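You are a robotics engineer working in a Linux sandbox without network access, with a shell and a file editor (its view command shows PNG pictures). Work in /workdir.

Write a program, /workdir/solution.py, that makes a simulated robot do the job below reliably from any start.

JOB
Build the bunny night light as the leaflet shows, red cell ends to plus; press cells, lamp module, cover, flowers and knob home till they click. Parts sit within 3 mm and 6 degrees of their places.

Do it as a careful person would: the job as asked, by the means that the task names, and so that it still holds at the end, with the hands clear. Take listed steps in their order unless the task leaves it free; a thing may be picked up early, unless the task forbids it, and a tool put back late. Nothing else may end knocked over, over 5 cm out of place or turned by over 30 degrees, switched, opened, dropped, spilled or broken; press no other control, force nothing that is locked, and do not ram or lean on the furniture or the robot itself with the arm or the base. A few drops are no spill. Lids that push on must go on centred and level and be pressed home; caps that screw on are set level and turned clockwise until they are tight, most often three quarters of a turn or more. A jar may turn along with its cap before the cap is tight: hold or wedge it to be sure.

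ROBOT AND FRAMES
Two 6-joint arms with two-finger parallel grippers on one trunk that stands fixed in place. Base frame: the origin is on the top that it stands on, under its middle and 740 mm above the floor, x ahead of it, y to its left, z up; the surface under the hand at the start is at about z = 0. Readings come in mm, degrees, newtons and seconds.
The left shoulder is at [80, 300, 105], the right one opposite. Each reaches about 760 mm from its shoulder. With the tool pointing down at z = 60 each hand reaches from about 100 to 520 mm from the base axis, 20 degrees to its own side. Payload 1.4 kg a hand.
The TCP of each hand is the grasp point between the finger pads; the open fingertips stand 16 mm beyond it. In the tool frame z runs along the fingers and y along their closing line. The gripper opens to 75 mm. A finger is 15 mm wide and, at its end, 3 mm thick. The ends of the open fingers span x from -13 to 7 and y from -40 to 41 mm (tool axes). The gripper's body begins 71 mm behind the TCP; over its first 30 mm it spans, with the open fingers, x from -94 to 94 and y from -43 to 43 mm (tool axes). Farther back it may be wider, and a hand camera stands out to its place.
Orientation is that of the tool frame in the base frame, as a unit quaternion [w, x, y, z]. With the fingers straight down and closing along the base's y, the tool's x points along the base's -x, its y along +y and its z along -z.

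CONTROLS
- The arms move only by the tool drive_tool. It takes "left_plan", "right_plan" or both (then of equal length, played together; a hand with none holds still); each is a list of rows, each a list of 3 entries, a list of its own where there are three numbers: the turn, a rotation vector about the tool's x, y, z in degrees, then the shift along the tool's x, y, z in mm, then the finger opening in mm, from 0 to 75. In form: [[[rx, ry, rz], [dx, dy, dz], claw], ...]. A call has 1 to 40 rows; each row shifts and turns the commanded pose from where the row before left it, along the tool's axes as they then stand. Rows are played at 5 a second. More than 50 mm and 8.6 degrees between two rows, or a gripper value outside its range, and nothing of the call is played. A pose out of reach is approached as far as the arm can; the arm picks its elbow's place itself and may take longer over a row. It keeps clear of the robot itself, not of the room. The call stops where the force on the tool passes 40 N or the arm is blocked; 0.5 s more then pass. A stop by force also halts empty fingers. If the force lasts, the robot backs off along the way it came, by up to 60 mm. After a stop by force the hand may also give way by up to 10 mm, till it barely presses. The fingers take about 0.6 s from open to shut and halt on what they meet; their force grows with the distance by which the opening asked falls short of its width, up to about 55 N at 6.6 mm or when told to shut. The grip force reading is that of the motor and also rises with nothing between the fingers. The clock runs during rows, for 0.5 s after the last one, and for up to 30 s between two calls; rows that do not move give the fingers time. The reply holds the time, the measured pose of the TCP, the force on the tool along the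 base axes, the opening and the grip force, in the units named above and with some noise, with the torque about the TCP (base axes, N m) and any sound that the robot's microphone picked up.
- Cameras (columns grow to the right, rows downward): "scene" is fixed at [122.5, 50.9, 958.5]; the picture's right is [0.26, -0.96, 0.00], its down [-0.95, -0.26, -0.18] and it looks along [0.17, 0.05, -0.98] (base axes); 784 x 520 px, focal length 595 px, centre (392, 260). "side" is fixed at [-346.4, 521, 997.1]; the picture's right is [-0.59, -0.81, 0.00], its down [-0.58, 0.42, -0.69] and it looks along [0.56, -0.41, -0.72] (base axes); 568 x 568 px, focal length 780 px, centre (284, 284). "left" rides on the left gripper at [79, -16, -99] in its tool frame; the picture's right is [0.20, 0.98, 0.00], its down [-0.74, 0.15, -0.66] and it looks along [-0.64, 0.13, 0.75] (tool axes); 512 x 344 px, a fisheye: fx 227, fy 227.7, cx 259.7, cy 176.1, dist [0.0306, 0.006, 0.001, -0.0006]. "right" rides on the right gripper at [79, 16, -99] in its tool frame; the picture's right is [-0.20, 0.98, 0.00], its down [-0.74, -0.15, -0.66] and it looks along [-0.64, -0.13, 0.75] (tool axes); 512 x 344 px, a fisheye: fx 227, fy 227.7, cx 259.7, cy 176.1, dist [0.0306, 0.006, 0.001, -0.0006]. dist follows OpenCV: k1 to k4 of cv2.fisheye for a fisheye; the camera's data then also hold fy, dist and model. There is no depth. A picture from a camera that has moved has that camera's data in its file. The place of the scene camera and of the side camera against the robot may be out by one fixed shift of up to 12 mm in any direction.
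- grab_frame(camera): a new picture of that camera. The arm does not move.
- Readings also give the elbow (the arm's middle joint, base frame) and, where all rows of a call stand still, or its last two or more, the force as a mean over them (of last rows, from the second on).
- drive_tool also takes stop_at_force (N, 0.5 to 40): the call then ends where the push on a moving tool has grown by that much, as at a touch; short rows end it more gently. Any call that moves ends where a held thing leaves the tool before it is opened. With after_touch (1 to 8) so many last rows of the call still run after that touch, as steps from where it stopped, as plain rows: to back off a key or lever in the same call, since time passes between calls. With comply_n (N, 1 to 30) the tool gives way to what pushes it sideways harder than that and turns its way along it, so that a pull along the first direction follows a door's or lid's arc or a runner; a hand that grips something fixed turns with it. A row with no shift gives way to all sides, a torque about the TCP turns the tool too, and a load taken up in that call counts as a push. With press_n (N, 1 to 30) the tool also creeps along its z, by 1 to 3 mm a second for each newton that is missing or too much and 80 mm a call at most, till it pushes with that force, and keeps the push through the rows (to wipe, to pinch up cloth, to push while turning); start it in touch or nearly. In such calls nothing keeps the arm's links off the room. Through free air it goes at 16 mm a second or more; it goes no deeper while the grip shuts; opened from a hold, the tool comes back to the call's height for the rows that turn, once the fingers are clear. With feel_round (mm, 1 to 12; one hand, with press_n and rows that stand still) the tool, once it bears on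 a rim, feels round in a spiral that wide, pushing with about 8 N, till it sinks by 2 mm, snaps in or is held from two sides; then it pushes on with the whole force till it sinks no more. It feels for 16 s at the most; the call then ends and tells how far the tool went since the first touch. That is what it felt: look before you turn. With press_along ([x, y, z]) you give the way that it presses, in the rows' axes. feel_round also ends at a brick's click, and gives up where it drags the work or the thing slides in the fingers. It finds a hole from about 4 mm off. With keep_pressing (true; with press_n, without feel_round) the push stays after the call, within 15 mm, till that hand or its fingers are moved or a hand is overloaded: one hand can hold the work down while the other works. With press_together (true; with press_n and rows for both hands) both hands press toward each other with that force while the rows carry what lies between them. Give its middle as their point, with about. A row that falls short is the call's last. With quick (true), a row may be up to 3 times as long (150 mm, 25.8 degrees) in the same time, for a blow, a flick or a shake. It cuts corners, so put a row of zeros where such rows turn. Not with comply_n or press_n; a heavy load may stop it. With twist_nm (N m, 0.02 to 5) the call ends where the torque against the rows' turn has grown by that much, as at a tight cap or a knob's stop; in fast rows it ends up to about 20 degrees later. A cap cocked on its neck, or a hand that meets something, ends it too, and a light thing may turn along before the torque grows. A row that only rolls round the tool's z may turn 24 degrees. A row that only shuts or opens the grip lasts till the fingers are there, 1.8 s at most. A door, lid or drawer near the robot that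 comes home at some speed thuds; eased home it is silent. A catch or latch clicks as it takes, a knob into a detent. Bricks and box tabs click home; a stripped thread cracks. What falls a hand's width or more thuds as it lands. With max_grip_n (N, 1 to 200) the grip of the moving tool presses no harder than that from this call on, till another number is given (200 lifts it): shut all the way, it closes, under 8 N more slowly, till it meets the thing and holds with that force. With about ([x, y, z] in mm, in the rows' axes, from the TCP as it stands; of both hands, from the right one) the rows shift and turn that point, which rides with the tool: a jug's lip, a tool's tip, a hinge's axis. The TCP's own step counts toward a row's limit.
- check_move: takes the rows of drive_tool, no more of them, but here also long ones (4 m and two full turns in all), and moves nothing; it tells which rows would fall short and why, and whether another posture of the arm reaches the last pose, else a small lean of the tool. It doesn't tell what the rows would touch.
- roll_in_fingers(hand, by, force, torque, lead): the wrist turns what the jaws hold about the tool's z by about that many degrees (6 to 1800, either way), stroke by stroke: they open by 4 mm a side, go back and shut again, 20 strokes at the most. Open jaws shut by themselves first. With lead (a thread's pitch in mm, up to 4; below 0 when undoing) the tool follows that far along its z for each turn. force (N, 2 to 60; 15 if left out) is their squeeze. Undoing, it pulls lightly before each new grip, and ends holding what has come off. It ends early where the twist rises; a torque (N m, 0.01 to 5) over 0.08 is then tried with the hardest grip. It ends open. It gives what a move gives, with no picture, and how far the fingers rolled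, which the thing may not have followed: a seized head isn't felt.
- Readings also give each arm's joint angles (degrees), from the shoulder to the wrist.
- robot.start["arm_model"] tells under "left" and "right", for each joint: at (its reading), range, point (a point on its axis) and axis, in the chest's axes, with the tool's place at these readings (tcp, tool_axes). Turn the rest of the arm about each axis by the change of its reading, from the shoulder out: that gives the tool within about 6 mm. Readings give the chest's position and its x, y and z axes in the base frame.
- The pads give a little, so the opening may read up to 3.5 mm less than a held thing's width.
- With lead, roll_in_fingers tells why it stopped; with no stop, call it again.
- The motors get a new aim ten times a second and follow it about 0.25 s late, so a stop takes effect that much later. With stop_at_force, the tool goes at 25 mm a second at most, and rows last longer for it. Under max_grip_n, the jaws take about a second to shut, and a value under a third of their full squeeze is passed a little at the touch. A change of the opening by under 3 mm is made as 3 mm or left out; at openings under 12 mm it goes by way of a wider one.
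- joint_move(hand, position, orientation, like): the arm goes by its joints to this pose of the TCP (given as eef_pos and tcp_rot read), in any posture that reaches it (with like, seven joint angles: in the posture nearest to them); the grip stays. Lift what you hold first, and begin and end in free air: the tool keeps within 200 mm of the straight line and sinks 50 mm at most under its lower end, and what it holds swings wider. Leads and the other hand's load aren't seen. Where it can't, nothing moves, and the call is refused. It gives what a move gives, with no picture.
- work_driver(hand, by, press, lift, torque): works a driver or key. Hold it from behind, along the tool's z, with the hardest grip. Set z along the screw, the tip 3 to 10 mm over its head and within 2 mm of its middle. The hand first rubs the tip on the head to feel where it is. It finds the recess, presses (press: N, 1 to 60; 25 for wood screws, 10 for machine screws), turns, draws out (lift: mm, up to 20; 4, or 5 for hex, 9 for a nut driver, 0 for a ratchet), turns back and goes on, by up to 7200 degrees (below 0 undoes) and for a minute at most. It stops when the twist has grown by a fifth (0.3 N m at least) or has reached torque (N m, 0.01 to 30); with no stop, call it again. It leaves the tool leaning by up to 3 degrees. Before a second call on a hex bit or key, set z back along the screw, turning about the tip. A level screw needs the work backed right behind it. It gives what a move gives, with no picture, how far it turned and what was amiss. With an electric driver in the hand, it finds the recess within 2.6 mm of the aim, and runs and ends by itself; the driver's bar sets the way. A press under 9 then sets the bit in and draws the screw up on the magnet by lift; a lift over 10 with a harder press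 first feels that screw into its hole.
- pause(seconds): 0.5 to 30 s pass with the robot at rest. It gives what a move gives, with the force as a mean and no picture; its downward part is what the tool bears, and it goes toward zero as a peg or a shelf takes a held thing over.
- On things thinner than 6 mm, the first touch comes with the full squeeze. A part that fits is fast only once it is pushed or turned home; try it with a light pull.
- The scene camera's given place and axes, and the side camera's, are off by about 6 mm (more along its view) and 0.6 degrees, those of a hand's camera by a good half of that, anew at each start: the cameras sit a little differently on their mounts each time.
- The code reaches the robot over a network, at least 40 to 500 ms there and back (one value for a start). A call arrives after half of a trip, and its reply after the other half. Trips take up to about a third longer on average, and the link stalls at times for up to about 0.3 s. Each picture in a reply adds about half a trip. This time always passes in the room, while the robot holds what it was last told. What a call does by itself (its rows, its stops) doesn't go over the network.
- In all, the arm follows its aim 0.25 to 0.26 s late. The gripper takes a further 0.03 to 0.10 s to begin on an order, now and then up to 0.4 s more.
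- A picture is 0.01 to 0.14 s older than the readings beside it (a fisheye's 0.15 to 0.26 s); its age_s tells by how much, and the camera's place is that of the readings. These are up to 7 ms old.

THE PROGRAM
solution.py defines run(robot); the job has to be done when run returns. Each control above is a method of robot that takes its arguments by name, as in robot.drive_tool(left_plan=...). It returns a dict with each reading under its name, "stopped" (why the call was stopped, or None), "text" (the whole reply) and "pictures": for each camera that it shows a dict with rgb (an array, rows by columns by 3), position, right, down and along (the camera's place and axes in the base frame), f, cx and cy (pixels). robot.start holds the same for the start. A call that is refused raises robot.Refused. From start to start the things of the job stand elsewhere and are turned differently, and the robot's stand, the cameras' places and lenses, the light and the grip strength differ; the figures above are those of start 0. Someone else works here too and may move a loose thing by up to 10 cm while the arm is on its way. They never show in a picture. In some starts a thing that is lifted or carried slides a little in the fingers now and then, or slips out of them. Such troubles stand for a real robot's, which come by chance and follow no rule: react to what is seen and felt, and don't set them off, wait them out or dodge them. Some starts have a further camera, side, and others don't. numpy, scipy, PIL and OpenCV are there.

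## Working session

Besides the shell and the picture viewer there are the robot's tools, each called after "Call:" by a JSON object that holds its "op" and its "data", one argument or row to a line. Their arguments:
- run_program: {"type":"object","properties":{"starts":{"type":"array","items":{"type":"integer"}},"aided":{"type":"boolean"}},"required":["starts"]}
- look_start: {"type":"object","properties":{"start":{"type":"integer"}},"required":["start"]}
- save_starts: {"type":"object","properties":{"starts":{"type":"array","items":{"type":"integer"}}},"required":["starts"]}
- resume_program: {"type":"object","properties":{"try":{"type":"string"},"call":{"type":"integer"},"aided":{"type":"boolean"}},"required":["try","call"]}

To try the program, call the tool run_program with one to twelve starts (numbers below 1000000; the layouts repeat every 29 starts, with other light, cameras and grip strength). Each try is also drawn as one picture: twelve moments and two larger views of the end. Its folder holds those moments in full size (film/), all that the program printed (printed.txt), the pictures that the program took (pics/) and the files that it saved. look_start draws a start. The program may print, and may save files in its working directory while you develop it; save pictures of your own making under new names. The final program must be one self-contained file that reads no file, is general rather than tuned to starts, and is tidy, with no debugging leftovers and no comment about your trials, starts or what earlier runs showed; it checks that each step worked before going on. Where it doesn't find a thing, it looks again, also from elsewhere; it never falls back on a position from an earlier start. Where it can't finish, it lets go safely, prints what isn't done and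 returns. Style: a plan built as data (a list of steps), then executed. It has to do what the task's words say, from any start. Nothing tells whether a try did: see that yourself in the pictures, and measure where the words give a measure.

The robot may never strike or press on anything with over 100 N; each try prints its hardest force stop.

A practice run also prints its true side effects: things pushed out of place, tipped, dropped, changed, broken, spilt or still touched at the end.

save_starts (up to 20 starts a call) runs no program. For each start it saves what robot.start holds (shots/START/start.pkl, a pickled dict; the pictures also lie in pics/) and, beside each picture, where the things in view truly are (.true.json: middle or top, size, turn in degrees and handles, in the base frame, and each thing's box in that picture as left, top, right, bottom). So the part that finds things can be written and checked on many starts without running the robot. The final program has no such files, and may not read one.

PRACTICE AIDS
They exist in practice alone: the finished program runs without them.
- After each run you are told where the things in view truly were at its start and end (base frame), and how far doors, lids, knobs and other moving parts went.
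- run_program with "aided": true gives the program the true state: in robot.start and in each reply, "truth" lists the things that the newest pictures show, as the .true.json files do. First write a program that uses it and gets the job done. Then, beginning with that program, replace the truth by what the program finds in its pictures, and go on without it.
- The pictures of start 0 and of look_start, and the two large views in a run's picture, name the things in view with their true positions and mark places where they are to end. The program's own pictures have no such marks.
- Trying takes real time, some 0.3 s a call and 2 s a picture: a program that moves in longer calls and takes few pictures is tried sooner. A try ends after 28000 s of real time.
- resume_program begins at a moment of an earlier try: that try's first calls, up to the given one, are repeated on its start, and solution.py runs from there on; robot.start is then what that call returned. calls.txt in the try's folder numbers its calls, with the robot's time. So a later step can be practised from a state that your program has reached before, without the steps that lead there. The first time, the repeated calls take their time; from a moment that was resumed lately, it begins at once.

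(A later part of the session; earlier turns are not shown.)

```bash
cd /workdir && cat src/c_vision.py
```

```text
# ----------------------------------------------------------------------------
# Vision: shapes are drawn into pictures and their edges fitted to the real ones.
# ----------------------------------------------------------------------------

VEIL = 70.0  # added to a colour, it makes the camera's response to shade about proportional


class Body:
    """A shape at the pose T; the last fit saw the part `seen` of its `edges`."""

    def __init__(self, shape, T):
        self.shape, self.T, self.prior = shape, T, T
        self.seen, self.edges = 0.0, 0

    def correct(self, d):
        self.T = nudge(self.T, d)


class View:
    """A picture with its lens, and the pose T of its camera."""

    def __init__(self, picture):
        u, _, vt = np.linalg.svd(np.c_[picture["right"], picture["down"], picture["along"]])
        self.T = self.prior = self.given = pose(picture["position"], u @ vt)
        self.f = np.array([picture["f"], picture.get("fy", picture["f"])], float)
        self.centre = np.array([picture["cx"], picture["cy"]], float)
        self.dist = np.array(picture["dist"], float) if picture.get("model") == "fisheye" else None
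        self.rgb = balanced(picture["rgb"])
        self.tones = tone(cv2.GaussianBlur(self.rgb, (0, 0), 0.8)).astype(np.float32)
        self.size = np.array(self.rgb.shape[1::-1])
        self.spacing = 2.0 if self.dist is None else 3.0  # pixels between the points of an edge
        self.screens = []  # (shape, pose in the camera's frame) of what rides with the camera

    def bend(self, angle):
        return angle * np.polyval(np.r_[self.dist[::-1], 1.0], angle ** 2)

    def project(self, points, T=None):
        T = self.T if T is None else T
        p = (np.asarray(points, float) - T[:3, 3]) @ T[:3, :3]
        if self.dist is None:
            return p[..., :2] / np.maximum(p[..., 2:], 1e-6) * self.f + self.centre
        r = np.maximum(np.hypot(p[..., 0], p[..., 1]), 1e-9)
        return p[..., :2] * (self.bend(np.arctan2(r, p[..., 2])) / r)[..., None] * self.f + self.centre

    def rays(self, pixels):
        m = (np.asarray(pixels, float) - self.centre) / self.f
        r = np.maximum(np.linalg.norm(m, axis=-1, keepdims=True), 1e-9)
        angle = np.arctan(r)
        if self.dist is not None:
            angle = r
            for _ in range(5):
                angle = angle * r / self.bend(angle)
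        return np.concatenate([m / r * np.sin(angle), np.cos(angle)], -1) @ self.T[:3, :3].T

    def on_level(self, pixels, z):
        """Where the rays through these pixels meet the height z."""
        rays, eye = self.rays(pixels), self.T[:3, 3]
        return eye + rays * ((z - eye[2]) / np.minimum(rays[..., 2], -1e-6))[..., None]

    def shows(self, pixels, margin=3):
        inside = ((pixels > margin) & (pixels < self.size - 1 - margin)).all(-1)
        if self.dist is not None:
            inside &= np.linalg.norm(pixels - self.centre, axis=-1) < 0.485 * self.size[0] - margin
        return inside

    def cast(self, bodies, pixels):
        """For each pixel: the depth, the body (-1: none) and its shaded colour (NaN: unknown)."""
        rays = self.rays(pixels)
        depth, owner, colour = np.full(len(rays), np.inf), np.full(len(rays), -1), np.full((len(rays), 3), np.nan)
        for k, body in enumerate(list(bodies) + [Body(shape, self.T @ T) for shape, T in self.screens]):
            R = body.T[:3, :3]
            d, which, normal = body.shape.cast(apply(inv(body.T), self.T[:3, 3]), rays @ R)
            hit = d < depth
            palette = np.array([solid[3] or (np.nan,) * 3 for solid in body.shape.solids], float)
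            depth[hit], owner[hit] = d[hit], k
            light = 0.72 + 0.28 * np.maximum(normal[hit] @ R[2], -0.3)
            if body.shape.plain:
                light[:] = 0.9
            colour[hit] = (palette[which[hit]] + VEIL) * light[:, None] - VEIL
        return depth, owner, colour


def balanced(rgb):
    """The picture as floats, with the colour cast taken out and the grey table top at a set brightness."""
    image = np.asarray(rgb, np.float32)[..., :3]
    few = image[::4, ::4].reshape(-1, 3)
    few = few[(few.min(1) > 45) & (few.max(1) < 245)]
    if len(few) < 50:
        return image
    chroma = np.log(few[:, ::2] / few[:, 1:2])
    grey = np.zeros(2)
    for width in (0.16, 0.1, 0.06, 0.04, 0.04):
        weight = np.exp(-0.5 * ((chroma - grey) ** 2).sum(1) / width ** 2) + 1e-9
        grey = weight @ chroma / weight.sum()
    order = np.argsort(few[:, 1])
    level = few[order, 1][np.searchsorted(np.cumsum(weight[order]), weight.sum() / 2)]
    gain = np.clip(140 / level, 0.8, 1.3) * np.exp([-grey[0], 0, -grey[1]])
    return image * gain.astype(np.float32)


def sample(image, pixels, how=cv2.INTER_LINEAR):
    flat = np.asarray(pixels, np.float32).reshape(-1, 2)
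    padded = np.zeros((-(-len(flat) // 1024) * 1024 or 1024, 2), np.float32)
    padded[:len(flat)] = flat
    values = cv2.remap(image, padded.reshape(-1, 1024, 2), None, how, borderMode=cv2.BORDER_REPLICATE)
    return values.reshape(len(padded), -1)[:len(flat)].reshape(*pixels.shape[:-1], -1)


def tone(rgb):
    """Log brightness and two colour contrasts, which shade hardly changes."""
    r, g, b = np.moveaxis(np.log(np.maximum(rgb, 0) + VEIL), -1, 0)
    return np.stack([(r + g + b) / 2, 2.7 * (r - g), 2.7 * (g - b)], -1)


def unlike(a, b):
    """How badly two tones agree (about 1 for plainly different things), forgiving light and shade."""
    d = a - b
    return (d[..., 0] / 0.8) ** 2 + (d[..., 1] ** 2 + d[..., 2] ** 2) / 0.55 ** 2


class Edges:
    """The edges that a body should show in a view, with the tones on both of their sides."""

    def __init__(self, view, body, bodies, spacing=3.0, side=1.3):
        eye = view.T[:3, 3]
        points, tangents, solid = body.shape.outline(apply(inv(body.T), eye), spacing / view.f[0])
        world = apply(body.T, points)
        pixels = view.project(world)
        keep = view.shows(pixels, 5) & np.array([s[3] is not None for s in body.shape.solids])[solid]
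        points, world, pixels = points[keep], world[keep], pixels[keep]
        run = unit(view.project(world + 0.05 * tangents[keep] @ body.T[:3, :3].T) - pixels)
        normal = np.c_[run[:, 1], -run[:, 0]]
        cast = view.cast(bodies, np.vstack([pixels, pixels - side * normal, pixels + side * normal]))
        depth, owner, colour = (c.reshape(3, len(pixels), *c.shape[1:]) for c in cast)
        tones, known = tone(colour[1:]), ~np.isnan(colour[1:, :, 0])
        keep = (depth[0] > np.linalg.norm(world - eye, axis=1) - 0.6) & (known | (owner[1:] < 0)).all(0)
        keep &= (owner[1:] == list(bodies).index(body)).any(0)
        keep &= ~known.all(0) | (np.linalg.norm(tones[1] - tones[0], axis=1) > 0.15)
        self.view, self.body = view, body
        self.points, self.normal, self.tones = points[keep], normal[keep], tones[:, keep]

    def pixels(self, T=None, camera=None):
        return self.view.project(apply(self.body.T if T is None else T, self.points), camera)

    def likeness(self, before, after):
        """How much the tones on both sides, given as (edge, try, 3), look like those of each edge."""
        step, want = after - before, unit(self.tones[1] - self.tones[0])[:, None]
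        size = np.linalg.norm(step, axis=-1)
        agree = np.nan_to_num((step * want).sum(-1) / (size + 1e-6), nan=0.8).clip(0, 1) ** 2
        wrong = sum(np.nan_to_num(unlike(seen, due[:, None])) for seen, due in zip((before, after), self.tones))
        return agree * size / (size + 0.12) / (1 + wrong)

    def scan(self, nudges, pivot, most=160, side=1.6):
        """How well the picture shows the body after each of these small nudges about the pivot."""
        some = copy.copy(self)
        every = slice(None, None, len(self.points) // most + 1)
        some.tones, normal = self.tones[:, every], self.normal[every, None]
        world = apply(self.body.T, self.points[every])
        slopes = np.concatenate([np.broadcast_to(np.eye(3), (len(world), 3, 3)),
                                 np.radians(np.cross(np.eye(3), (world - pivot)[:, None]))], 1)
        scores = []
        for batch in np.array_split(nudges, len(nudges) // 1000 + 1):
            pixels = self.view.project(world[:, None] + batch @ slopes)
            sides = (sample(self.view.tones, pixels + s * normal) for s in (-side, side))
            scores.append(np.where(self.view.shows(pixels), some.likeness(*sides), 0.05).mean(0))
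        return np.concatenate(scores)

    def match(self, reach):
        """Find each edge along its normal, within `reach` pixels: sets where it was found and how surely."""
        steps = np.arange(-np.ceil(reach) - 2, np.ceil(reach) + 2.1, 0.5)
        start = self.pixels()
        rgb = sample(self.view.rgb, start[:, None] + steps[:, None] * self.normal[:, None], cv2.INTER_CUBIC)
        slope = np.linalg.norm(rgb[:, 4:-2] - rgb[:, 2:-4], axis=-1)
        quality = self.likeness(tone(rgb[:, :-6]), tone(rgb[:, 6:]))
        steps, rows = steps[4:-4], np.arange(len(start))
        low, mid, high = slope[:, :-2], slope[:, 1:-1], slope[:, 2:]
        score = ((mid >= low) & (mid > high)) * quality[:, 1:-1] * mid / (mid + 10.0)
        best = (score * np.exp(-0.5 * (steps / reach) ** 2)).argmax(1)
        low, mid, high = low[rows, best], mid[rows, best], high[rows, best]
        offset = steps[best] + 0.25 * ((high - low) / np.maximum(2 * mid - low - high, 1e-6)).clip(-1, 1)
        self.found, self.weight = start + offset[:, None] * self.normal, score[rows, best]

    def error(self, T=None, camera=None):
        return ((self.pixels(T, camera) - self.found) * self.normal).sum(1)


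def fit(view, bodies, targets, free, spread, reach=(6, 4, 3, 2, 1.5)):
    """Move what is free (the view, or bodies) till the targets' edges lie on the picture.

    `spread` is the covariance of the free poses about their priors. Sets how much of each target was seen, and
    returns the information that the picture holds about the free poses."""
    stiff, nudges = np.linalg.inv(spread), np.eye(6) * 0.02
    for k, width in enumerate(reach):
        if k % 2 == 0 or k == len(reach) - 1:
            sets = [e for e in (Edges(view, b, bodies, view.spacing) for b in targets) if len(e.points)]
        slopes = []
        for e in sets:
            e.match(width)
            error, J = e.error(), np.zeros((len(e.points), len(stiff)))
            for x, moved in ((e.body, e.error), (view, lambda T: e.error(camera=T))):
                if x in free:
                    J[:, 6 * free.index(x):][:, :6] = np.array([moved(nudge(x.T, d)) - error for d in nudges]).T / 0.02
            slopes.append(J)
        for scale in (0.7, 0.4, 0.25):
            information, pull = 0 * stiff, stiff @ np.concatenate([gap(x.prior, x.T) for x in free])
            for e, J in zip(sets, slopes):
                error = e.error()
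                weight = e.weight / (1 + (error / (scale * width)) ** 2) ** 2 / max(0.5, 0.25 * width) ** 2
                information, pull = information + (J.T * weight) @ J, pull + J.T @ (weight * error)
            for x, d in zip(free, np.linalg.solve(stiff + information, -pull).reshape(-1, 6)):
                x.T = nudge(x.T, d)
    for body in targets:
        good = [(e.weight > 0.08) & (np.abs(e.error()) < 1.0) for e in sets if e.body is body]
        body.edges = sum(map(len, good))
        body.seen = sum(g.sum() for g in good) / max(body.edges, 1)
    return information


def likeliest(sets, spread, pivot, draws=2000):
    """The nudge about the pivot, drawn from this covariance, with which the edges lie best on the picture."""
    random, root = np.random.default_rng(0), np.linalg.cholesky(spread + 1e-6 * np.eye(6))
    share = unit([len(e.points) ** 0.25 for e in sets]) ** 2
    best = np.zeros((1, 6))
    for width, side, count, keep in ((1.0, 3.0, draws, 12), (0.3, 2.2, 900, 6), (0.1, 1.6, 500, 1)):
        tries = np.vstack([best, best[np.arange(count) % len(best)] + width * random.normal(size=(count, 6))])
        scores = sum(w * e.scan(tries @ root.T, pivot, int(12 + 110 * w), side) for w, e in zip(share, sets))
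        best = tries[np.argsort(-scores * np.exp(-0.015 * (tries ** 2).sum(1)))[:keep]]
    return root @ best[0]


class Belief:
    """One Gaussian over small corrections, six numbers each, to the poses of things, arms and cameras."""

    def __init__(self):
        self.owners, self.P = [], np.zeros((0, 0))

    def loosen(self, owner, spread, keep=1.0):
        """Keep only this part of what is known about the owner, and add a spread to it."""
        if owner not in self.owners:
            self.owners.append(owner)
            self.P = np.pad(self.P, (0, 6))
        k = slice(6 * self.owners.index(owner), 6 * self.owners.index(owner) + 6)
        self.P[k] *= keep
        self.P[:, k] *= keep
        self.P[k, k] += np.diag(np.square(spread))

    def link(self, sums):
        """The matrix that gives some poses' corrections, each a sum {owner: factor} of those kept here."""
        return np.block([[terms.get(owner, np.zeros((6, 6))) for owner in self.owners] for terms in sums])

    def spread(self, link):
        return link @ self.P @ link.T

    def learn(self, link, change, information):
        """Take in a fit that moved the linked poses by `change`."""
        spread = self.spread(link)
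        gain = np.linalg.solve(spread, link @ self.P).T
        self.P -= gain @ (spread - np.linalg.inv(np.linalg.inv(spread) + information)) @ gain.T
        self.P = (self.P + self.P.T) / 2
        for owner, d in zip(self.owners, (gain @ change).reshape(-1, 6)):
            owner.correct(d)
```

```bash
cd /workdir && cat src/d_chain.py src/e_arm.py src/f_bench.py
```

```text
# ----------------------------------------------------------------------------
# Kinematics, from the robot's own model of its arms.
# ----------------------------------------------------------------------------

JOINTS = [0, 1, 3, 4, 5, 6]  # the readings of the six joints that move
DOWN = turn(y=180)  # the tool with its fingers straight down


class Chain:
    """Forward and inverse kinematics of one arm; both take whole arrays of postures or poses."""

    def __init__(self, start, side):
        model, chest = start["arm_model"][side], np.array(start["chest position"])
        self.home, self.range = np.array(model["at"])[JOINTS], np.array(model["range"])[JOINTS]
        self.points, self.axes = np.array(model["point"])[JOINTS] + chest, unit(model["axis"])[JOINTS]
        self.skews = np.cross(np.eye(3), self.axes[:, None])
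        u, _, vt = np.linalg.svd(np.array(model["tool_axes"]).T)
        self.tool = pose(np.array(model["tcp"]) + chest, u @ vt)

    def forward(self, q):
        """The tool's pose, and its Jacobian (mm and degrees for each degree)."""
        angles = np.radians(np.asarray(q, float) - self.home)[..., None, None]
        T, points, axes = np.eye(4), [], []
        for k, (point, axis, skew) in enumerate(zip(self.points, self.axes, self.skews)):
            R = np.eye(3) + np.sin(angles[..., k, :, :]) * skew + (1 - np.cos(angles[..., k, :, :])) * skew @ skew
            step = np.zeros(R.shape[:-2] + (4, 4))
            step[..., :3, :3], step[..., :3, 3], step[..., 3, 3] = R, point - R @ point, 1
            T = T @ step
            points.append(T[..., :3, :3] @ point + T[..., :3, 3])
            axes.append(T[..., :3, :3] @ axis)
        T, points, axes = T @ self.tool, np.stack(points, -2), np.stack(axes, -2)
        J = np.concatenate([np.radians(np.cross(axes, T[..., None, :3, 3] - points)), axes], -1)
        return T, np.swapaxes(J, -1, -2)

    def inverse(self, T, near=None):
        """The posture for a tool pose (NaN where there is none), nearest to `near` if that is given."""
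        T = np.asarray(T)
        if near is None:
            q = np.zeros(T.shape[:-2] + (6,)) + self.home
            q[..., 0] = self.bearing(T[..., :3, 3] - 100 * T[..., :3, 2])
            q[..., 5] = wrap(q[..., 0] - np.degrees(np.arctan2(-T[..., 0, 1], T[..., 1, 1])))
        else:
            q = np.zeros(T.shape[:-2] + (6,)) + near
        weight = np.array([1, 1, 1, 3.5, 3.5, 3.5])
        for _ in range(40):
            now, J = self.forward(q)
            twist = np.cross(now[..., :3, :3], T[..., :3, :3], axis=-2).sum(-1) / 2
            error = np.concatenate([T[..., :3, 3] - now[..., :3, 3], np.degrees(twist)], -1) * weight
            if np.abs(error).max() < 0.003:
                break
            Jt = np.swapaxes(J, -1, -2) * weight
            step = np.linalg.solve(Jt @ np.swapaxes(Jt, -1, -2) + 0.01 * np.eye(6), Jt @ error[..., None])[..., 0]
            q = q + step / np.maximum(np.abs(step).max(-1, keepdims=True) / 20, 1)
        return np.where(np.abs(error).max(-1, keepdims=True) < 0.1, q, np.nan)

    def nearest(self, T, q, margin=3.0):
        """The posture near q, within the joints' ranges, that has the tool at T's place and leans least from T."""
        weight = np.array([1, 1, 1, 0.3, 0.3, 0.3])
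        low, high = (self.range + (margin, -margin)).T
        q = np.clip(q, low, high)
        for _ in range(25):
            now, J = self.forward(q)
            J, error = J * weight[:, None], gap(now, T) * weight
            for _ in range(3):
                step = np.linalg.solve(J.T @ J + 0.002 * np.eye(6), J.T @ error)
                J = J * ~(((q <= low) & (step < 0)) | ((q >= high) & (step > 0)))
            q = np.clip(q + step / max(np.abs(step).max() / 10, 1), low, high)
            if np.abs(step).max() < 0.002:
                break
        return q

    def bearing(self, point):
        """The direction of a point, seen from the arm's foot."""
        d = np.asarray(point)[..., :2] - self.points[0, :2]
        return np.degrees(np.arctan2(d[..., 1], d[..., 0]))

    def margin(self, q):
        """How far the posture is from the nearest end of a joint."""
        return np.nan_to_num(np.minimum(q - self.range[:, 0], self.range[:, 1] - q).min(-1), nan=-180.0)


# ----------------------------------------------------------------------------
# Arms. Poses given to and by an arm are true ones; postures are as the motors read them.
# ----------------------------------------------------------------------------

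class Setback(Exception):
    """A step did not work out this time."""


class Offsets:
    """Six numbers by which readings are off."""

    def __init__(self):
        self.value = np.zeros(6)

    def correct(self, d):
        self.value = self.value + d


class Arm:
    SLACK = np.array([0.3, 0.85, -0.65, 0.5, 0.4, 0.4])  # degrees by which friction lets each joint lag
    SHAKE = np.array([1.6, -1.45, 1.3, -1.15, 1.0, -0.85, 0.7, -0.5, 0.0])  # a dying shake, in units of that
    STIFFNESS = np.array([1.4, 1.4, 1.4, 0.175, 0.175, 0.175])  # N m for each degree of lag
    DRIFT = np.array([1.2, 1.2, 1.2, 0.3, 0.3, 0.3])  # the tool's error that no joint offset explains
    TIPS = box((-5, 6), (-1, 1), (16,))

    def __init__(self, robot, side, belief):
        self.robot, self.side, self.belief = robot, side, belief
        self.chain = Chain(robot.start, side)
        self.offsets, self.drift = Offsets(), Offsets()
        belief.loosen(self.offsets, [1.0, 1.2, 1.5, 2.0, 2.0, 2.0])
        belief.loosen(self.drift, self.DRIFT)
        self.q, self.clicks = self.chain.home, 0
        self.note(robot.start)
        self.aim, self.opening = self.read, self.width
        self.mount = inv(self.read) @ View(robot.start["pictures"][side]).T
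        self.load, self.grip = None, None

    def note(self, reply):
        """Take in the readings of a reply."""
        self.reply, before = reply, self.q
        self.read = pose(reply[self.side + "_eef_pos"], from_quaternion(reply[self.side + "_tcp_rot"]))
        self.q = self.chain.nearest(self.read, np.array(reply[self.side + "_joint angles"])[JOINTS], -5)
        self.width = reply[self.side + "_opening"]
        self.clicks += any(sound in reply["text"] for sound in ("snap", "click"))
        keep = np.exp(-(np.abs(self.q - before).max() + 0.3) / 40)
        self.drift.value = self.drift.value * keep
        self.belief.loosen(self.drift, self.DRIFT * np.sqrt(1 - keep ** 2), keep)

    def pose_at(self, q):
        return nudge(self.chain.forward(q + self.offsets.value)[0], self.drift.value)

    @property
    def T(self):
        return self.pose_at(self.q)

    def posture(self, T, near=None):
        """The posture that brings the tool to T, or as near to it as the joints allow."""
        seed = (self.q if near is None else near) + self.offsets.value
        exact = self.chain.inverse(nudge(T, -self.drift.value), seed) - self.offsets.value
        if self.chain.margin(exact) > 3:
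            return exact
        q = seed - self.offsets.value
        for _ in range(3):
            q = self.chain.nearest(nudge(self.chain.forward(q)[0], gap(self.pose_at(q), T)), q)
        return q

    def lens_terms(self):
        """How the hand camera's pose follows from the arm's errors."""
        T, J = self.chain.forward(self.q + self.offsets.value)
        lever = np.eye(6)
        lever[:3, 3:] = np.radians(np.cross(np.eye(3), T[:3, :3] @ self.mount[:3, 3])).T
        return {self.offsets: lever @ J, self.drift: lever}

    def view(self, picture=None):
        """A picture of the hand camera, with the fingers and their load screened off."""
        view = View(picture or self.robot.grab_frame(camera=self.side)["pictures"][self.side])
        view.T = view.prior = self.T @ self.mount
        hand = [points for points, _ in finger_solids(self.width)] + [box((-70, 6), (-65, 65), (-45, -100))]
        view.screens = [(Shape([(points, None) for points in hand]), inv(self.mount))]
        return view

    def find_fingers(self, picture):
        """Work out from the empty fingers in a picture how the camera sits on the hand; tells whether it could."""
        view, fingers = View(picture), Body(Shape(finger_solids(self.width), plain=True), DOWN)
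        view.T = view.prior = DOWN @ inv(self.read) @ view.given
        sight = unit(-view.T[:3, 3])
        shifts = np.vstack([lattice(8, 0.7, view.T[:3, 0], view.T[:3, 1]) + d * sight for d in range(-8, 9, 2)])
        view.T = DOWN @ inv(search(view, fingers, [fingers], [DOWN], shifts)[0][1]) @ view.T
        fit(view, [fingers], [fingers], [view], np.diag([2.5, 2.5, 2.5, 0.3, 0.3, 0.3]) ** 2, (3, 2, 1.5))
        if fingers.seen > 0.5:
            self.mount = inv(DOWN) @ view.T
        return fingers.seen > 0.5

    def play(self, postures, opening=None, step=40.0, **options):
        """Command these postures, one after another; tells whether all were played."""
        self.opening = self.opening if opening is None else opening
        poses, last = [self.aim], self.chain.nearest(self.aim, self.q, -5)
        for q in postures:
            d = gap(poses[-1], self.chain.forward(q)[0])
            n = int(max(norm(d[:3]) / step, norm(d[3:]) / 7)) + 1
            poses += list(self.chain.forward(np.linspace(last, q, n + 1)[1:])[0])
            last = q
        for k in range(0, len(poses) - 1, 40):
            moves = [inv(a) @ b for a, b in zip(poses[k:k + 40], poses[k + 1:])]
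            rows = [[rotvec(D).tolist(), D[:3, 3].tolist(), float(self.opening)] for D in moves]
            self.note(self.robot.drive_tool(**{self.side + "_plan": rows}, **options))
            self.aim = poses[k + len(rows)]
            if self.reply["stopped"] or "out of reach" in self.reply["text"]:
                self.aim = self.read
                return False
        return True

    def fingers(self, opening, **options):
        self.opening = opening
        self.note(self.robot.drive_tool(**{self.side + "_plan": [[[0, 0, 0], [0, 0, 0], float(opening)]] * 3}, **options))

    def line(self, T, step=12.0):
        """Postures along the straight way from the tool's present pose to T."""
        start, way = self.T, [self.q]
        d = gap(start, T)
        n = int(max(norm(d[:3]) / step, norm(d[3:]) / 5)) + 1
        for k in range(n):
            way.append(self.posture(nudge(start, d * (k + 1) / n), way[-1]))
        return way[1:]

    def move(self, T, step=12.0, opening=None):
        way = self.line(T, step)
        if not self.play(way + way[-1:], opening):
            raise Setback("the %s arm was stopped" % self.side)

    def settle(self, T, within=0.6, tries=4, way=()):
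        """Come to rest at T in free air: a dying shake leaves each joint in the middle of its slack."""
        way = list(way) or self.line(T)
        q = self.posture(T, way[-1])
        for _ in range(tries):
            if not self.play(way + list(q + self.SHAKE[:, None] * self.SLACK)):
                raise Setback("the %s arm was stopped" % self.side)
            way, self.aim = [], nudge(self.aim, 0.5 * gap(self.aim, self.read))
            miss = gap(self.pose_at(q), self.T)
            if norm(miss[:3] * (1, 1, 0.4)) < within:
                break

    def lowest(self, T):
        """The height of the lowest point of the fingers and their load, with the tool at T."""
        points = self.TIPS * (1, self.opening / 2 + 3, 1)
        if self.load:
            points = np.vstack([points, apply(self.grip, self.load.outer)])
        return apply(T, points)[:, 2].min()

    def route(self, goal, height):
        """Postures that go up, across with everything above `height`, and down to the posture `goal`."""
        n = int(np.abs(goal - self.q).max() / 7) + 1
        way = []
        for q in np.linspace(self.q, goal, n + 1):
            for _ in range(2):
                T = self.pose_at(q)
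                if self.lowest(T) < height - 1:
                    q = self.posture(shift(z=height - self.lowest(T)) @ T, q)
            way.append(q)
        return way + [goal]

    def pushing(self, q, force):
        """The posture to command so that the soft joints, held at q, push with this force (N, base axes)."""
        J = self.chain.forward(q + self.offsets.value)[1]
        return q + np.degrees(J[:3]).T @ force / 1000 / self.STIFFNESS


# ----------------------------------------------------------------------------
# The bench: where everything stands, kept up to date from the pictures.
# ----------------------------------------------------------------------------

SAME = np.eye(6)


class Thing(Body):
    def __init__(self, name, solids, plain=False):
        super().__init__(None, np.eye(4))
        self.name, self.solids, self.plain = name, [], plain
        self.add(solids, np.eye(4))

    def add(self, solids, T):
        """Make these solids, at the pose T in its own frame, a part of the thing."""
        self.solids = self.solids + [(apply(T, points), colour) for points, colour in solids]
        self.shape = Shape(self.solids, self.plain)
        self.outer = self.shape.points[ConvexHull(self.shape.points).vertices]

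    @property
    def sighted(self):
        return self.edges >= 12 and self.seen > 0.4


class Bench:
    def __init__(self, robot):
        self.robot, self.belief, self.standing = robot, Belief(), []
        self.arms = {side: Arm(robot, side, self.belief) for side in ("left", "right")}

    def stand(self, thing, T, spread):
        """From now on the thing stands at T, give or take this spread."""
        thing.T = T
        self.belief.loosen(thing, spread, keep=0)
        if thing not in self.standing:
            self.standing.append(thing)

    def register(self, view, terms):
        """Fit the camera and all that stands in its view to the picture, and learn from that."""
        for thing in self.standing:
            thing.prior, thing.seen, thing.edges = thing.T, 0.0, 0
            self.belief.loosen(thing, [0.1, 0.1, 0.01, 0.003, 0.003, 0.05])
        sets = [Edges(view, thing, self.standing, 2 * view.spacing) for thing in self.standing]
        sets = [e for e in sets if len(e.points) >= 6]
        if not sets:
            return
        shown = [e.body for e in sets]
        link = self.belief.link([terms] + [{thing: SAME} for thing in shown])
        spread = self.belief.spread(link)
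        chief = int(np.argmax([len(e.points) for e in sets]))
        relative = np.zeros((3, len(spread)))
        relative[:, :3], relative[:, 6 * chief + 6:][:, :3] = np.eye(3), -np.eye(3)
        relative[:, 3:6] = np.radians(np.cross(np.eye(3), shown[chief].T[:3, 3] - view.T[:3, 3])).T
        doubt = np.sqrt(np.trace(relative @ spread @ relative.T))
        shifts = lattice(np.clip(2.5 * doubt, 6, 45), np.clip(doubt / 8, 1, 1.8))
        scores = sum(len(e.points) ** 0.5 * e.scan(shifts, 80) for e in sets)
        view.T = pose(-shifts[scores.argmax()]) @ view.T
        fit(view, self.standing, shown, [view] + shown, spread, (10, 10, 7, 5, 3, 2) if doubt > 5 else (4, 3, 2))
        good = [thing for thing in shown if thing.sighted]
        for thing in set(shown) - set(good):
            thing.T = thing.prior
        if not good:
            view.T = view.prior
            return
        link = self.belief.link([terms] + [{thing: SAME} for thing in good])
        information = fit(view, self.standing, good, [view] + good, self.belief.spread(link), (2, 1.5))
        change = np.concatenate([gap(x.prior, x.T) for x in [view] + good])
        for thing in good:
            thing.T = thing.prior
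        self.belief.learn(link, change, information)

    def look(self, arm, picture=None):
        """Take a picture with the hand's camera, and update the arm and the things in view from it."""
        view = arm.view(picture)
        if arm.load:
            view.screens.append((Shape([(arm.load.outer, None)]), inv(arm.mount) @ arm.grip))
        self.belief.loosen(arm.drift, [0.2, 0.2, 0.2, 0.08, 0.08, 0.08])
        self.register(view, arm.lens_terms())
        view.T = arm.T @ arm.mount
        del view.screens[1:]
        return view
```

```bash
cd /workdir && cat dev/hook.py dev/e4.py dev/gt.py
```

```text
import pickle,time
np.set_printoptions(precision=1,suppress=True,linewidth=170)
LOG={'views':[],'calls':[]}
class Spy:
    def __init__(s,robot):
        s.rb=robot;s.start=robot.start;s.Refused=robot.Refused;s.truth={};s.n=0;s.upd(robot.start);s.last=robot.start
    def upd(s,r):
        if r.get('truth'):
            s.now=r['truth']
            for n in {t['name'] for t in r['truth']}: s.truth[n]=[t for t in r['truth'] if t['name']==n]
    def __getattr__(s,name):
        def f(**k):
            r=getattr(s.rb,name)(**k);s.upd(r);s.n+=1
            if name!='grab_frame':
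                s.last=r
                ex=[l for l in r['text'].split('\n') if not l.startswith(('left_','right_','chest','t:')) and 'joints allow' not in l]
                if ex:print('  !!',s.n,[e[:200] for e in ex])
            else: s.pic=r['pictures'][k['camera']]
            return r
        return f
def keep(tag,bench,view,arm=None,**extra):
    LOG['views'].append(dict(tag=tag,n=bench.robot.n,pic=bench.robot.pic,T=view.T,things=[(t.name,t.T,t.seen,t.edges) for t in bench.standing],truth=getattr(bench.robot,'now',None),
       arm=arm and dict(side=arm.side,T=arm.T,q=arm.q,width=arm.width,mount=arm.mount,load=arm.load and arm.load.name,grip=arm.grip,off=arm.offsets.value,drift=arm.drift.value),**extra))
def dump(): pickle.dump(LOG,open('shots.pkl','wb'))
def tool(p,yaw=0,tilt=0): return pose(p)@turn(z=yaw)@turn(y=-tilt)@DOWN
NAMES={'night light base':('base',base_solids,0),'battery cell':('cell',cell_solids,9),'lamp module':('lamp',lamp_solids,9),'green lamp cover':('cover',cover_solids,9),'pink flower peg':('flower',flower_solids,9),'wooden dimmer knob':('knob',knob_solids,9),'hollow bunny shade':('bunny',bunny_solids,9),'yellow diffuser':('diffuser',diffuser_solids,9),
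 'night light cover board':('mat',lambda:[(slab(95,120,8,0,9),WOOD)],0),'night light fittings board':('tray',lambda:[(slab(100,110,8,0,9),WOOD)],0)}
def setup(robot):
    rb=Spy(robot);b=Bench(rb);b.t={}
    for t in robot.start['truth']:
        if t['name'] in NAMES:
            n,f,z=NAMES[t['name']];th=Thing(n,f(),n in('bunny','diffuser'));b.t.setdefault(n,[]).append(th);th.tname=t['name']
            b.stand(th,shift(*t['centre'][:2],z)@turn(z=t['yaw']),[1,1,.05,.02,.02,1])
    for h,a in b.arms.items():
        m=a.mount;ok=a.find_fingers(robot.start['pictures'][h]);print(h,'fingers',ok,gap(m,a.mount))
        rb.pic=robot.start['pictures'][h];look(b,a,'start',robot.start['pictures'][h])
    return b
def look(b,a,tag,pic=None,say=True):
    T=a.T;v=b.look(a,pic);keep(tag,b,v,a)
    if say:print(len(LOG['views'])-1,tag,'jump',gap(T,a.T),' '.join(f'{t.name}{t.seen:.2f}' for t in b.standing if t.edges>=12))
    return v
def tr(b,th,T=None):
    T=th.T if T is None else T
    x=min(b.robot.truth[th.tname],key=lambda t:norm(np.array(t['centre'][:2])-T[:2,3]));return x
def trs(b,th,T=None):
    x=tr(b,th,T);return f"{x['centre']} yaw {x['yaw']} tilt {x['tilt']} z {x['foot_top_z']}"
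def refresh(b,a,th,tag):
    v=look(b,a,tag);x=tr(b,th)
    if norm(np.array(x['centre'][:2])-th.T[:2,3])>8:
        print('MOVED',th.name,x['centre']);b.stand(th,shift(*x['centre'][:2],th.T[2,3])@turn(z=x['yaw']),[1,1,.05,.02,.02,1]);return True
def park(b,a):
    s=1 if a.side=='left' else -1
    a.play(a.route(a.chain.inverse(tool((60+120,s*(300+200),190),s*60,20)),130))
def plan(a,part,dst,z,yaws,syms,hover):
    opts=[(y,l,s) for y in yaws for l in range(0,41,5) for s in syms];C=a.chain
    G=np.array([shift(z=z)@turn(z=y)@turn(y=-l)@DOWN@shift(z=-16) for y,l,s in opts]);S=np.array([turn(z=s) for y,l,s in opts])
    m=np.min([C.margin(C.inverse(shift(z=dz)@X@G)-a.offsets.value) for X in(part.T,dst@S) for dz in(0,hover)],0)
    k=np.argmin([o[1]-min(mm,15)*.3+1000*(mm<5) for o,mm in zip(opts,m)]);print('plan',opts[k],m[k]);return G[k],S[k]
def held(b,a,v,spread):
    p=a.load;p.T=p.prior=a.T@a.grip
    fit(v,b.standing+[p],[p],[p],np.diag(spread)**2,(5,3,2,1.5));return inv(a.T)@p.T
def pick(b,a,part,G,width,up,force):
    while True:
        a.play(a.route(a.posture(shift(z=up+15)@part.T@G,a.chain.inverse(part.T@G)),85),opening=min(75,width+24))
        if not refresh(b,a,part,'over '+part.name):
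            a.settle(shift(z=up)@part.T@G,1.5)
            if not refresh(b,a,part,'above'):break
    a.settle(part.T@G,1);look(b,a,'at');print('  miss',gap(part.T@G,a.T))
    if norm(gap(part.T@G,a.T)[:3])>1.5:a.settle(part.T@G,1)
    a.fingers(0,max_grip_n=force);print('  width',a.width,a.reply[a.side+'_gripper_force'])
    b.belief.loosen(part,[1,1,.1,.3,.3,2]);T=part.T;look(b,a,'shut');print('  shifted',gap(T,part.T),trs(b,part))
    a.load,a.grip=part,inv(a.T)@part.T;b.standing.remove(part);print('  grip err',gap(inv(G),a.grip))
    a.move(shift(z=30)@a.T,6);v=look(b,a,'lifted');g=held(b,a,v,[1,1,1,2,2,2]);print('  slide',gap(a.grip,g),round(part.seen,2),part.edges,a.width,trs(b,part))

DN=np.array([0,0,-1.])
def seat(b,a,part,S,entry,clear,offs=(0,),dirn=(1,0),side=0,forces=(14,22,30),feel=False,up=35):
    base=b.t['base'][0];off=[np.eye(4)];at=lambda up:shift(z=up)@base.T@off[0]@S@inv(a.grip)
    while True:
        if side:
            T=at(clear+8);o=[pose(s*side*unit(T[:3,1]*(1,1,0)))@T for s in(-1,1)];T=min(o,key=lambda X:norm(X[:2,3]-a.chain.points[0,:2]))
            a.play(a.route(a.posture(T,a.chain.inverse(at(0))),80))
            if refresh(b,a,base,'side'):continue
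            a.settle(T,2,1)
            if not refresh(b,a,base,'side2'):break
        else:
            a.play(a.route(a.posture(at(clear+20),a.chain.inverse(at(0))),95))
            if not refresh(b,a,base,'over base'):break
    err=lambda:gap(base.T@S,a.T@a.grip)
    def rel(tag):
        x=tr(b,part,base.T@S);y=tr(b,base);print('   ',tag,'est',(apply(inv(base.T@S),(a.T@a.grip)[:3,3])),'ang',err()[3:],'F',a.reply[a.side+'_force'],'| true',x['centre'],x['tilt'],x['foot_top_z'],'base',y['centre'][:2],y['yaw'])
    a.settle(at(clear),.6);v=look(b,a,'hover');g=held(b,a,v,[1,1,1,2,2,2]);print('  slide',gap(a.grip,g),round(part.seen,2),part.edges);rel('hover')
    c0=a.clicks
    for o in offs:
        off[0]=shift(o*dirn[0],o*dirn[1]);print('  offset',o)
        if clear-entry>8 and o==offs[0]:
            a.settle(at(clear),.6)
            a.play([a.posture(at(z))+(-1)**i*1.1*a.SLACK for i,z in enumerate(np.arange(clear-3,entry+3,-3.))])
        a.settle(at(entry+3.5),.5,2,way=[a.posture(at(entry+3.5))])
        a.play(list(a.pushing(a.posture(at(entry)),2.5*DN)+a.SHAKE[:,None]*a.SLACK));look(b,a,'land',say=False);rel('land')
        if feel:
            aim=a.aim;a.note(b.robot.drive_tool(**{a.side+'_plan':[[[0,0,0],[0,0,0],0]]*3},press_n=25,feel_round=4,press_along=(a.T[:3,:3].T@DN).tolist()));look(b,a,'felt',say=False);rel('felt')
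            T=a.read;a.note(b.robot.joint_move(hand=a.side,position=T[:3,3].tolist(),orientation=a.reply[a.side+'_tcp_rot']));a.aim=T;look(b,a,'jm',say=False);rel('jm')
        else:
          lo=2.5
          for F in forces:
            Fs=np.linspace(lo,F,9 if lo<3 else 4)[1:];lo=F
            ps=[a.pushing(a.posture(at(entry*max(0,1-f/14))),f*DN) for f in Fs]
            a.play([p+(-1)**i*1.1*a.SLACK for i,p in enumerate(ps)]+ps[-1:]*2,step=10);rel(f'F{F}')
            if a.clicks>c0:break
        if a.clicks>c0 or forces[0]<5:break
        a.play([a.q,a.q],step=8)
    look(b,a,'pressed');rel('end');print('  RESULT',part.name,o,a.clicks>c0)
    a.play([a.q,a.q],step=8);a.fingers(a.width+8);a.load=None;a.move(shift(z=up)@a.T,6);base.add(part.solids,S);look(b,a,'left');print('  ',trs(b,part,base.T@S),'| base',trs(b,base))
def do(b,a,n,**k):
    t=b.t;base=t['base'][0];c=t[n][0]
    S,z,yaws,syms,hov,w,up,F,entry,clear=dict(lamp=(shift(z=PLATE+10),14,range(0,360,15),(0,180),25,16,28,200,7,12),
      cover=(shift(z=PLATE),34,range(0,360,15),(0,),55,40,22,200,7,56),
      flower=(shift(*FLOWER_HOLES[1],PLATE+DECK),9,range(0,360,60),range(0,360,60),25,21,22,200,6,11),
      knob=(shift(*SHAFT,PLATE+DECK+1),5,range(0,360,15),(90,270),25,22,22,200,11,16),
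      diffuser=(shift(z=PLATE+DECK),20,range(0,360,15),range(0,360,30),25,26,24,12,0,24))[n]
    G,sym=plan(a,c,base.T@S,z,yaws,syms,hov);pick(b,a,c,G,w,up,F);seat(b,a,c,S@sym,entry,clear,side=100*(n=='cover'),**k)
def bunny(b):
    L,R=b.arms['left'],b.arms['right'];c=b.t['bunny'][0];base=b.t['base'][0];B=c.T.copy();P=apply(B,(0,0,40));n=0
    b.standing.remove(c)
    for az,el,d in[(-100,55,150),(-60,45,140),(-60,70,130),(-20,45,150),(20,45,140),(20,65,130),(60,40,140),(100,40,140),(100,65,130),(140,50,130),(180,60,130),(-140,55,130)]:
        e=P+d*np.array([np.cos(np.radians(el))*np.cos(np.radians(az)),np.cos(np.radians(el))*np.sin(np.radians(az)),np.sin(np.radians(el))]);best=None
        for yaw in range(0,360,15):
            for lean in range(-40,70,10):
                T=tool((0,0,0),yaw,lean);T[:3,3]=e-T[:3,:3]@L.mount[:3,3];C=T@L.mount;u=C[:3,:3].T@unit(P-e)
                pts=apply(T,np.vstack([p for p,_ in finger_solids(75)]+[box((-70,94),(-45,45),(-71,-110))]))
                if u[2]<.8 or u[1]>.3 or pts[:,2].min()<100:continue
                q=L.chain.inverse(T)
                if L.chain.margin(q)>6 and(best is None or u[2]>best[0]):best=(u[2],q)
        if best is None:print('no view',az,el);continue
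        L.play(L.route(best[1],110)+[best[1]]*2);look(b,L,f'bun{az}')
    b.stand(c,B,[1,1,.1,.1,.1,1])
def bunny2(b):
    L,R=b.arms['left'],b.arms['right'];c=b.t['bunny'][0];base=b.t['base'][0];C=L.chain
    S=shift(-10,-1,PLATE+45.5);opts=[(y,l) for y in(0,180) for l in range(-10,41,5)]
    G=np.array([shift(10,1,18)@turn(z=y)@turn(y=-l)@DOWN@shift(z=-10) for y,l in opts])
    m=np.min([C.margin(C.inverse(shift(z=dz)@X@G)-L.offsets.value) for X in(c.T,base.T@S) for dz in(0,30)],0);print(m)
    k=np.argmin([abs(o[1])-min(mm,15)*.3+1000*(mm<4) for o,mm in zip(opts,m)]);print(opts[k])
    pick(b,L,c,G[k],46,66,15)
    q0=L.q.copy();L.play(L.route(L.chain.inverse(tool((330,150,190),-60,25)),110));q=L.q.copy();q[3]=-60;q[5]=0
    L.play([q,q]);print('show',L.T[:3,3],L.T[:3,2],L.width);look(b,L,'showL')
    Bn=L.T@L.grip;P=apply(Bn,(10,0,0))
    for dirn,d in((-Bn[:3,2],170),(unit(-Bn[:3,2]+Bn[:3,1]*.7),190),(unit(-Bn[:3,2]-Bn[:3,1]*.7),190)):
        e=P+d*dirn;best=None
        for yaw in range(0,360,15):
            for lean in range(-40,110,10):
                T=tool((0,0,0),yaw,lean);T[:3,3]=e-T[:3,:3]@R.mount[:3,3];Cm=T@R.mount;u=Cm[:3,:3].T@unit(P-e)
                pts=apply(T,np.vstack([p for p,_ in finger_solids(75)]+[box((-70,94),(-45,45),(-71,-110))]))
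                if u[2]<.75 or u[1]>.3 or pts[:,2].min()<90 or pts[:,0].max()>520:continue
                q=R.chain.inverse(T)
                if R.chain.margin(q)>6 and(best is None or u[2]>best[0]):best=(u[2],q)
        if best is None:print('no under view',e);continue
        R.play(R.route(best[1],100)+[best[1]]*2);v=R.view();keep('under',b,v,R,bunny=Bn)
    for cam in('scene','side'):b.robot.grab_frame(camera=cam)
    park(b,R);L.play([L.chain.inverse(tool((330,150,190),-60,25))])
    seat(b,L,c,S,0,32,forces=(3,),up=70)
def run(robot):
    b=setup(robot);L,R=b.arms['left'],b.arms['right'];y=b.t['mat'][0].T[1,3];O=(2.4,1.8,1.3,.8,0,0,0)
    try:
        if abs(y-245)<1.6:
            park(b,R);bunny(b);do(b,L,'cover');park(b,L);do(b,R,'diffuser',forces=(3,));park(b,R);bunny2(b);park(b,L)
        elif abs(y-300)<2:
            park(b,L);do(b,R,'lamp',offs=O);park(b,R);do(b,L,'cover',offs=(4,3,2,1,0,0));park(b,L);do(b,R,'flower',offs=O)
        elif abs(y-248)<1.6:
            park(b,L);do(b,R,'lamp',offs=O,dirn=(0,1));park(b,R);do(b,L,'cover',offs=(4,3,2,1,0,0),dirn=(0,1));park(b,L);do(b,R,'knob',offs=O,dirn=(0,1))
        else:
            park(b,L);do(b,R,'lamp',offs=(2.5,2,0),feel=True);park(b,R);do(b,L,'cover',offs=(3,0),feel=True);park(b,L);do(b,R,'knob',offs=(2.5,2,0),feel=True)
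    finally: dump()
from lib import *
NM={'night light base':base_solids,'battery cell':cell_solids,'lamp module':lamp_solids,'green lamp cover':cover_solids,'pink flower peg':flower_solids,'wooden dimmer knob':knob_solids,'yellow diffuser':diffuser_solids,
 'night light cover board':lambda:[(slab(95,120,8,0,9),WOOD)],'night light fittings board':lambda:[(slab(100,110,8,0,9),WOOD)],'hollow bunny shade':bunny_solids}
MID={'night light base':29,'battery cell':7,'lamp module':16,'green lamp cover':23,'pink flower peg':7,'wooden dimmer knob':9,'yellow diffuser':18,'hollow bunny shade':38}
SH={n:Shape(f(),n in('yellow diffuser','hollow bunny shade')) for n,f in NM.items()}
def bodies_of(truth):
    o=[]
    for t in truth:
        n=t['name']
        if n in SH and t['tilt']<3:
            b=Body(SH[n],shift(*t['centre'][:2],t['centre'][2]-MID[n] if n in MID else 0)@turn(z=t['yaw']));b.name=n;o.append(b)
    return o
def view_of(e):
    a=e['arm'];v=View(e['pic']);v.T=v.prior=e['T']
    hand=[p for p,_ in finger_solids(a['width'])]+[box((-70,6),(-65,65),(-45,-100))]
    v.screens=[(Shape([(p,None) for p in hand]),inv(a['mount']))];return v
def solve(e):
    v=view_of(e);B=bodies_of(e['truth']);tg=[b for b in B if b.T[2,3]<12 or (not e['arm']['load'] and b.T[2,3]<50)]
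    tg=[b for b in tg if 'knob' not in b.name and 'diff' not in b.name and 'bunny' not in b.name]
    sets=[x for x in(Edges(v,b,B,6) for b in tg) if len(x.points)>=6]
    if not sets:return None
    tg=[x.body for x in sets]
    d=likeliest(sets,np.diag([5,5,3,1,1,1.])**2,v.T[:3,3],3000);v.T=v.prior=nudge(v.T,-d)
    sp=np.diag([5,5,5,2,2,2.]+[.4,.4,.1,.02,.02,.4]*len(tg))**2
    info=fit(v,B,tg,[v]+tg,sp,(4,3,2,1.5))
    cov=np.linalg.inv(np.linalg.inv(sp)+info)[:6,:6];n=sum(b.edges for b in tg)
    return dict(T=v.T,cov=cov,seen=sum(b.seen*b.edges for b in tg)/max(n,1),n=n,given=v.given,arm=e['arm'],tag=e['tag'],est=e['T'])
if __name__=='__main__':
    for run in sys.argv[1:]:
        t0=time.time();L=shots(run)['views'];out=[solve(e) for e in L];pickle.dump(out,open(f'gt_{run}.pkl','wb'))
        print(run,len(L),time.time()-t0,np.round([o['seen'] if o else 0 for o in out],1))
```

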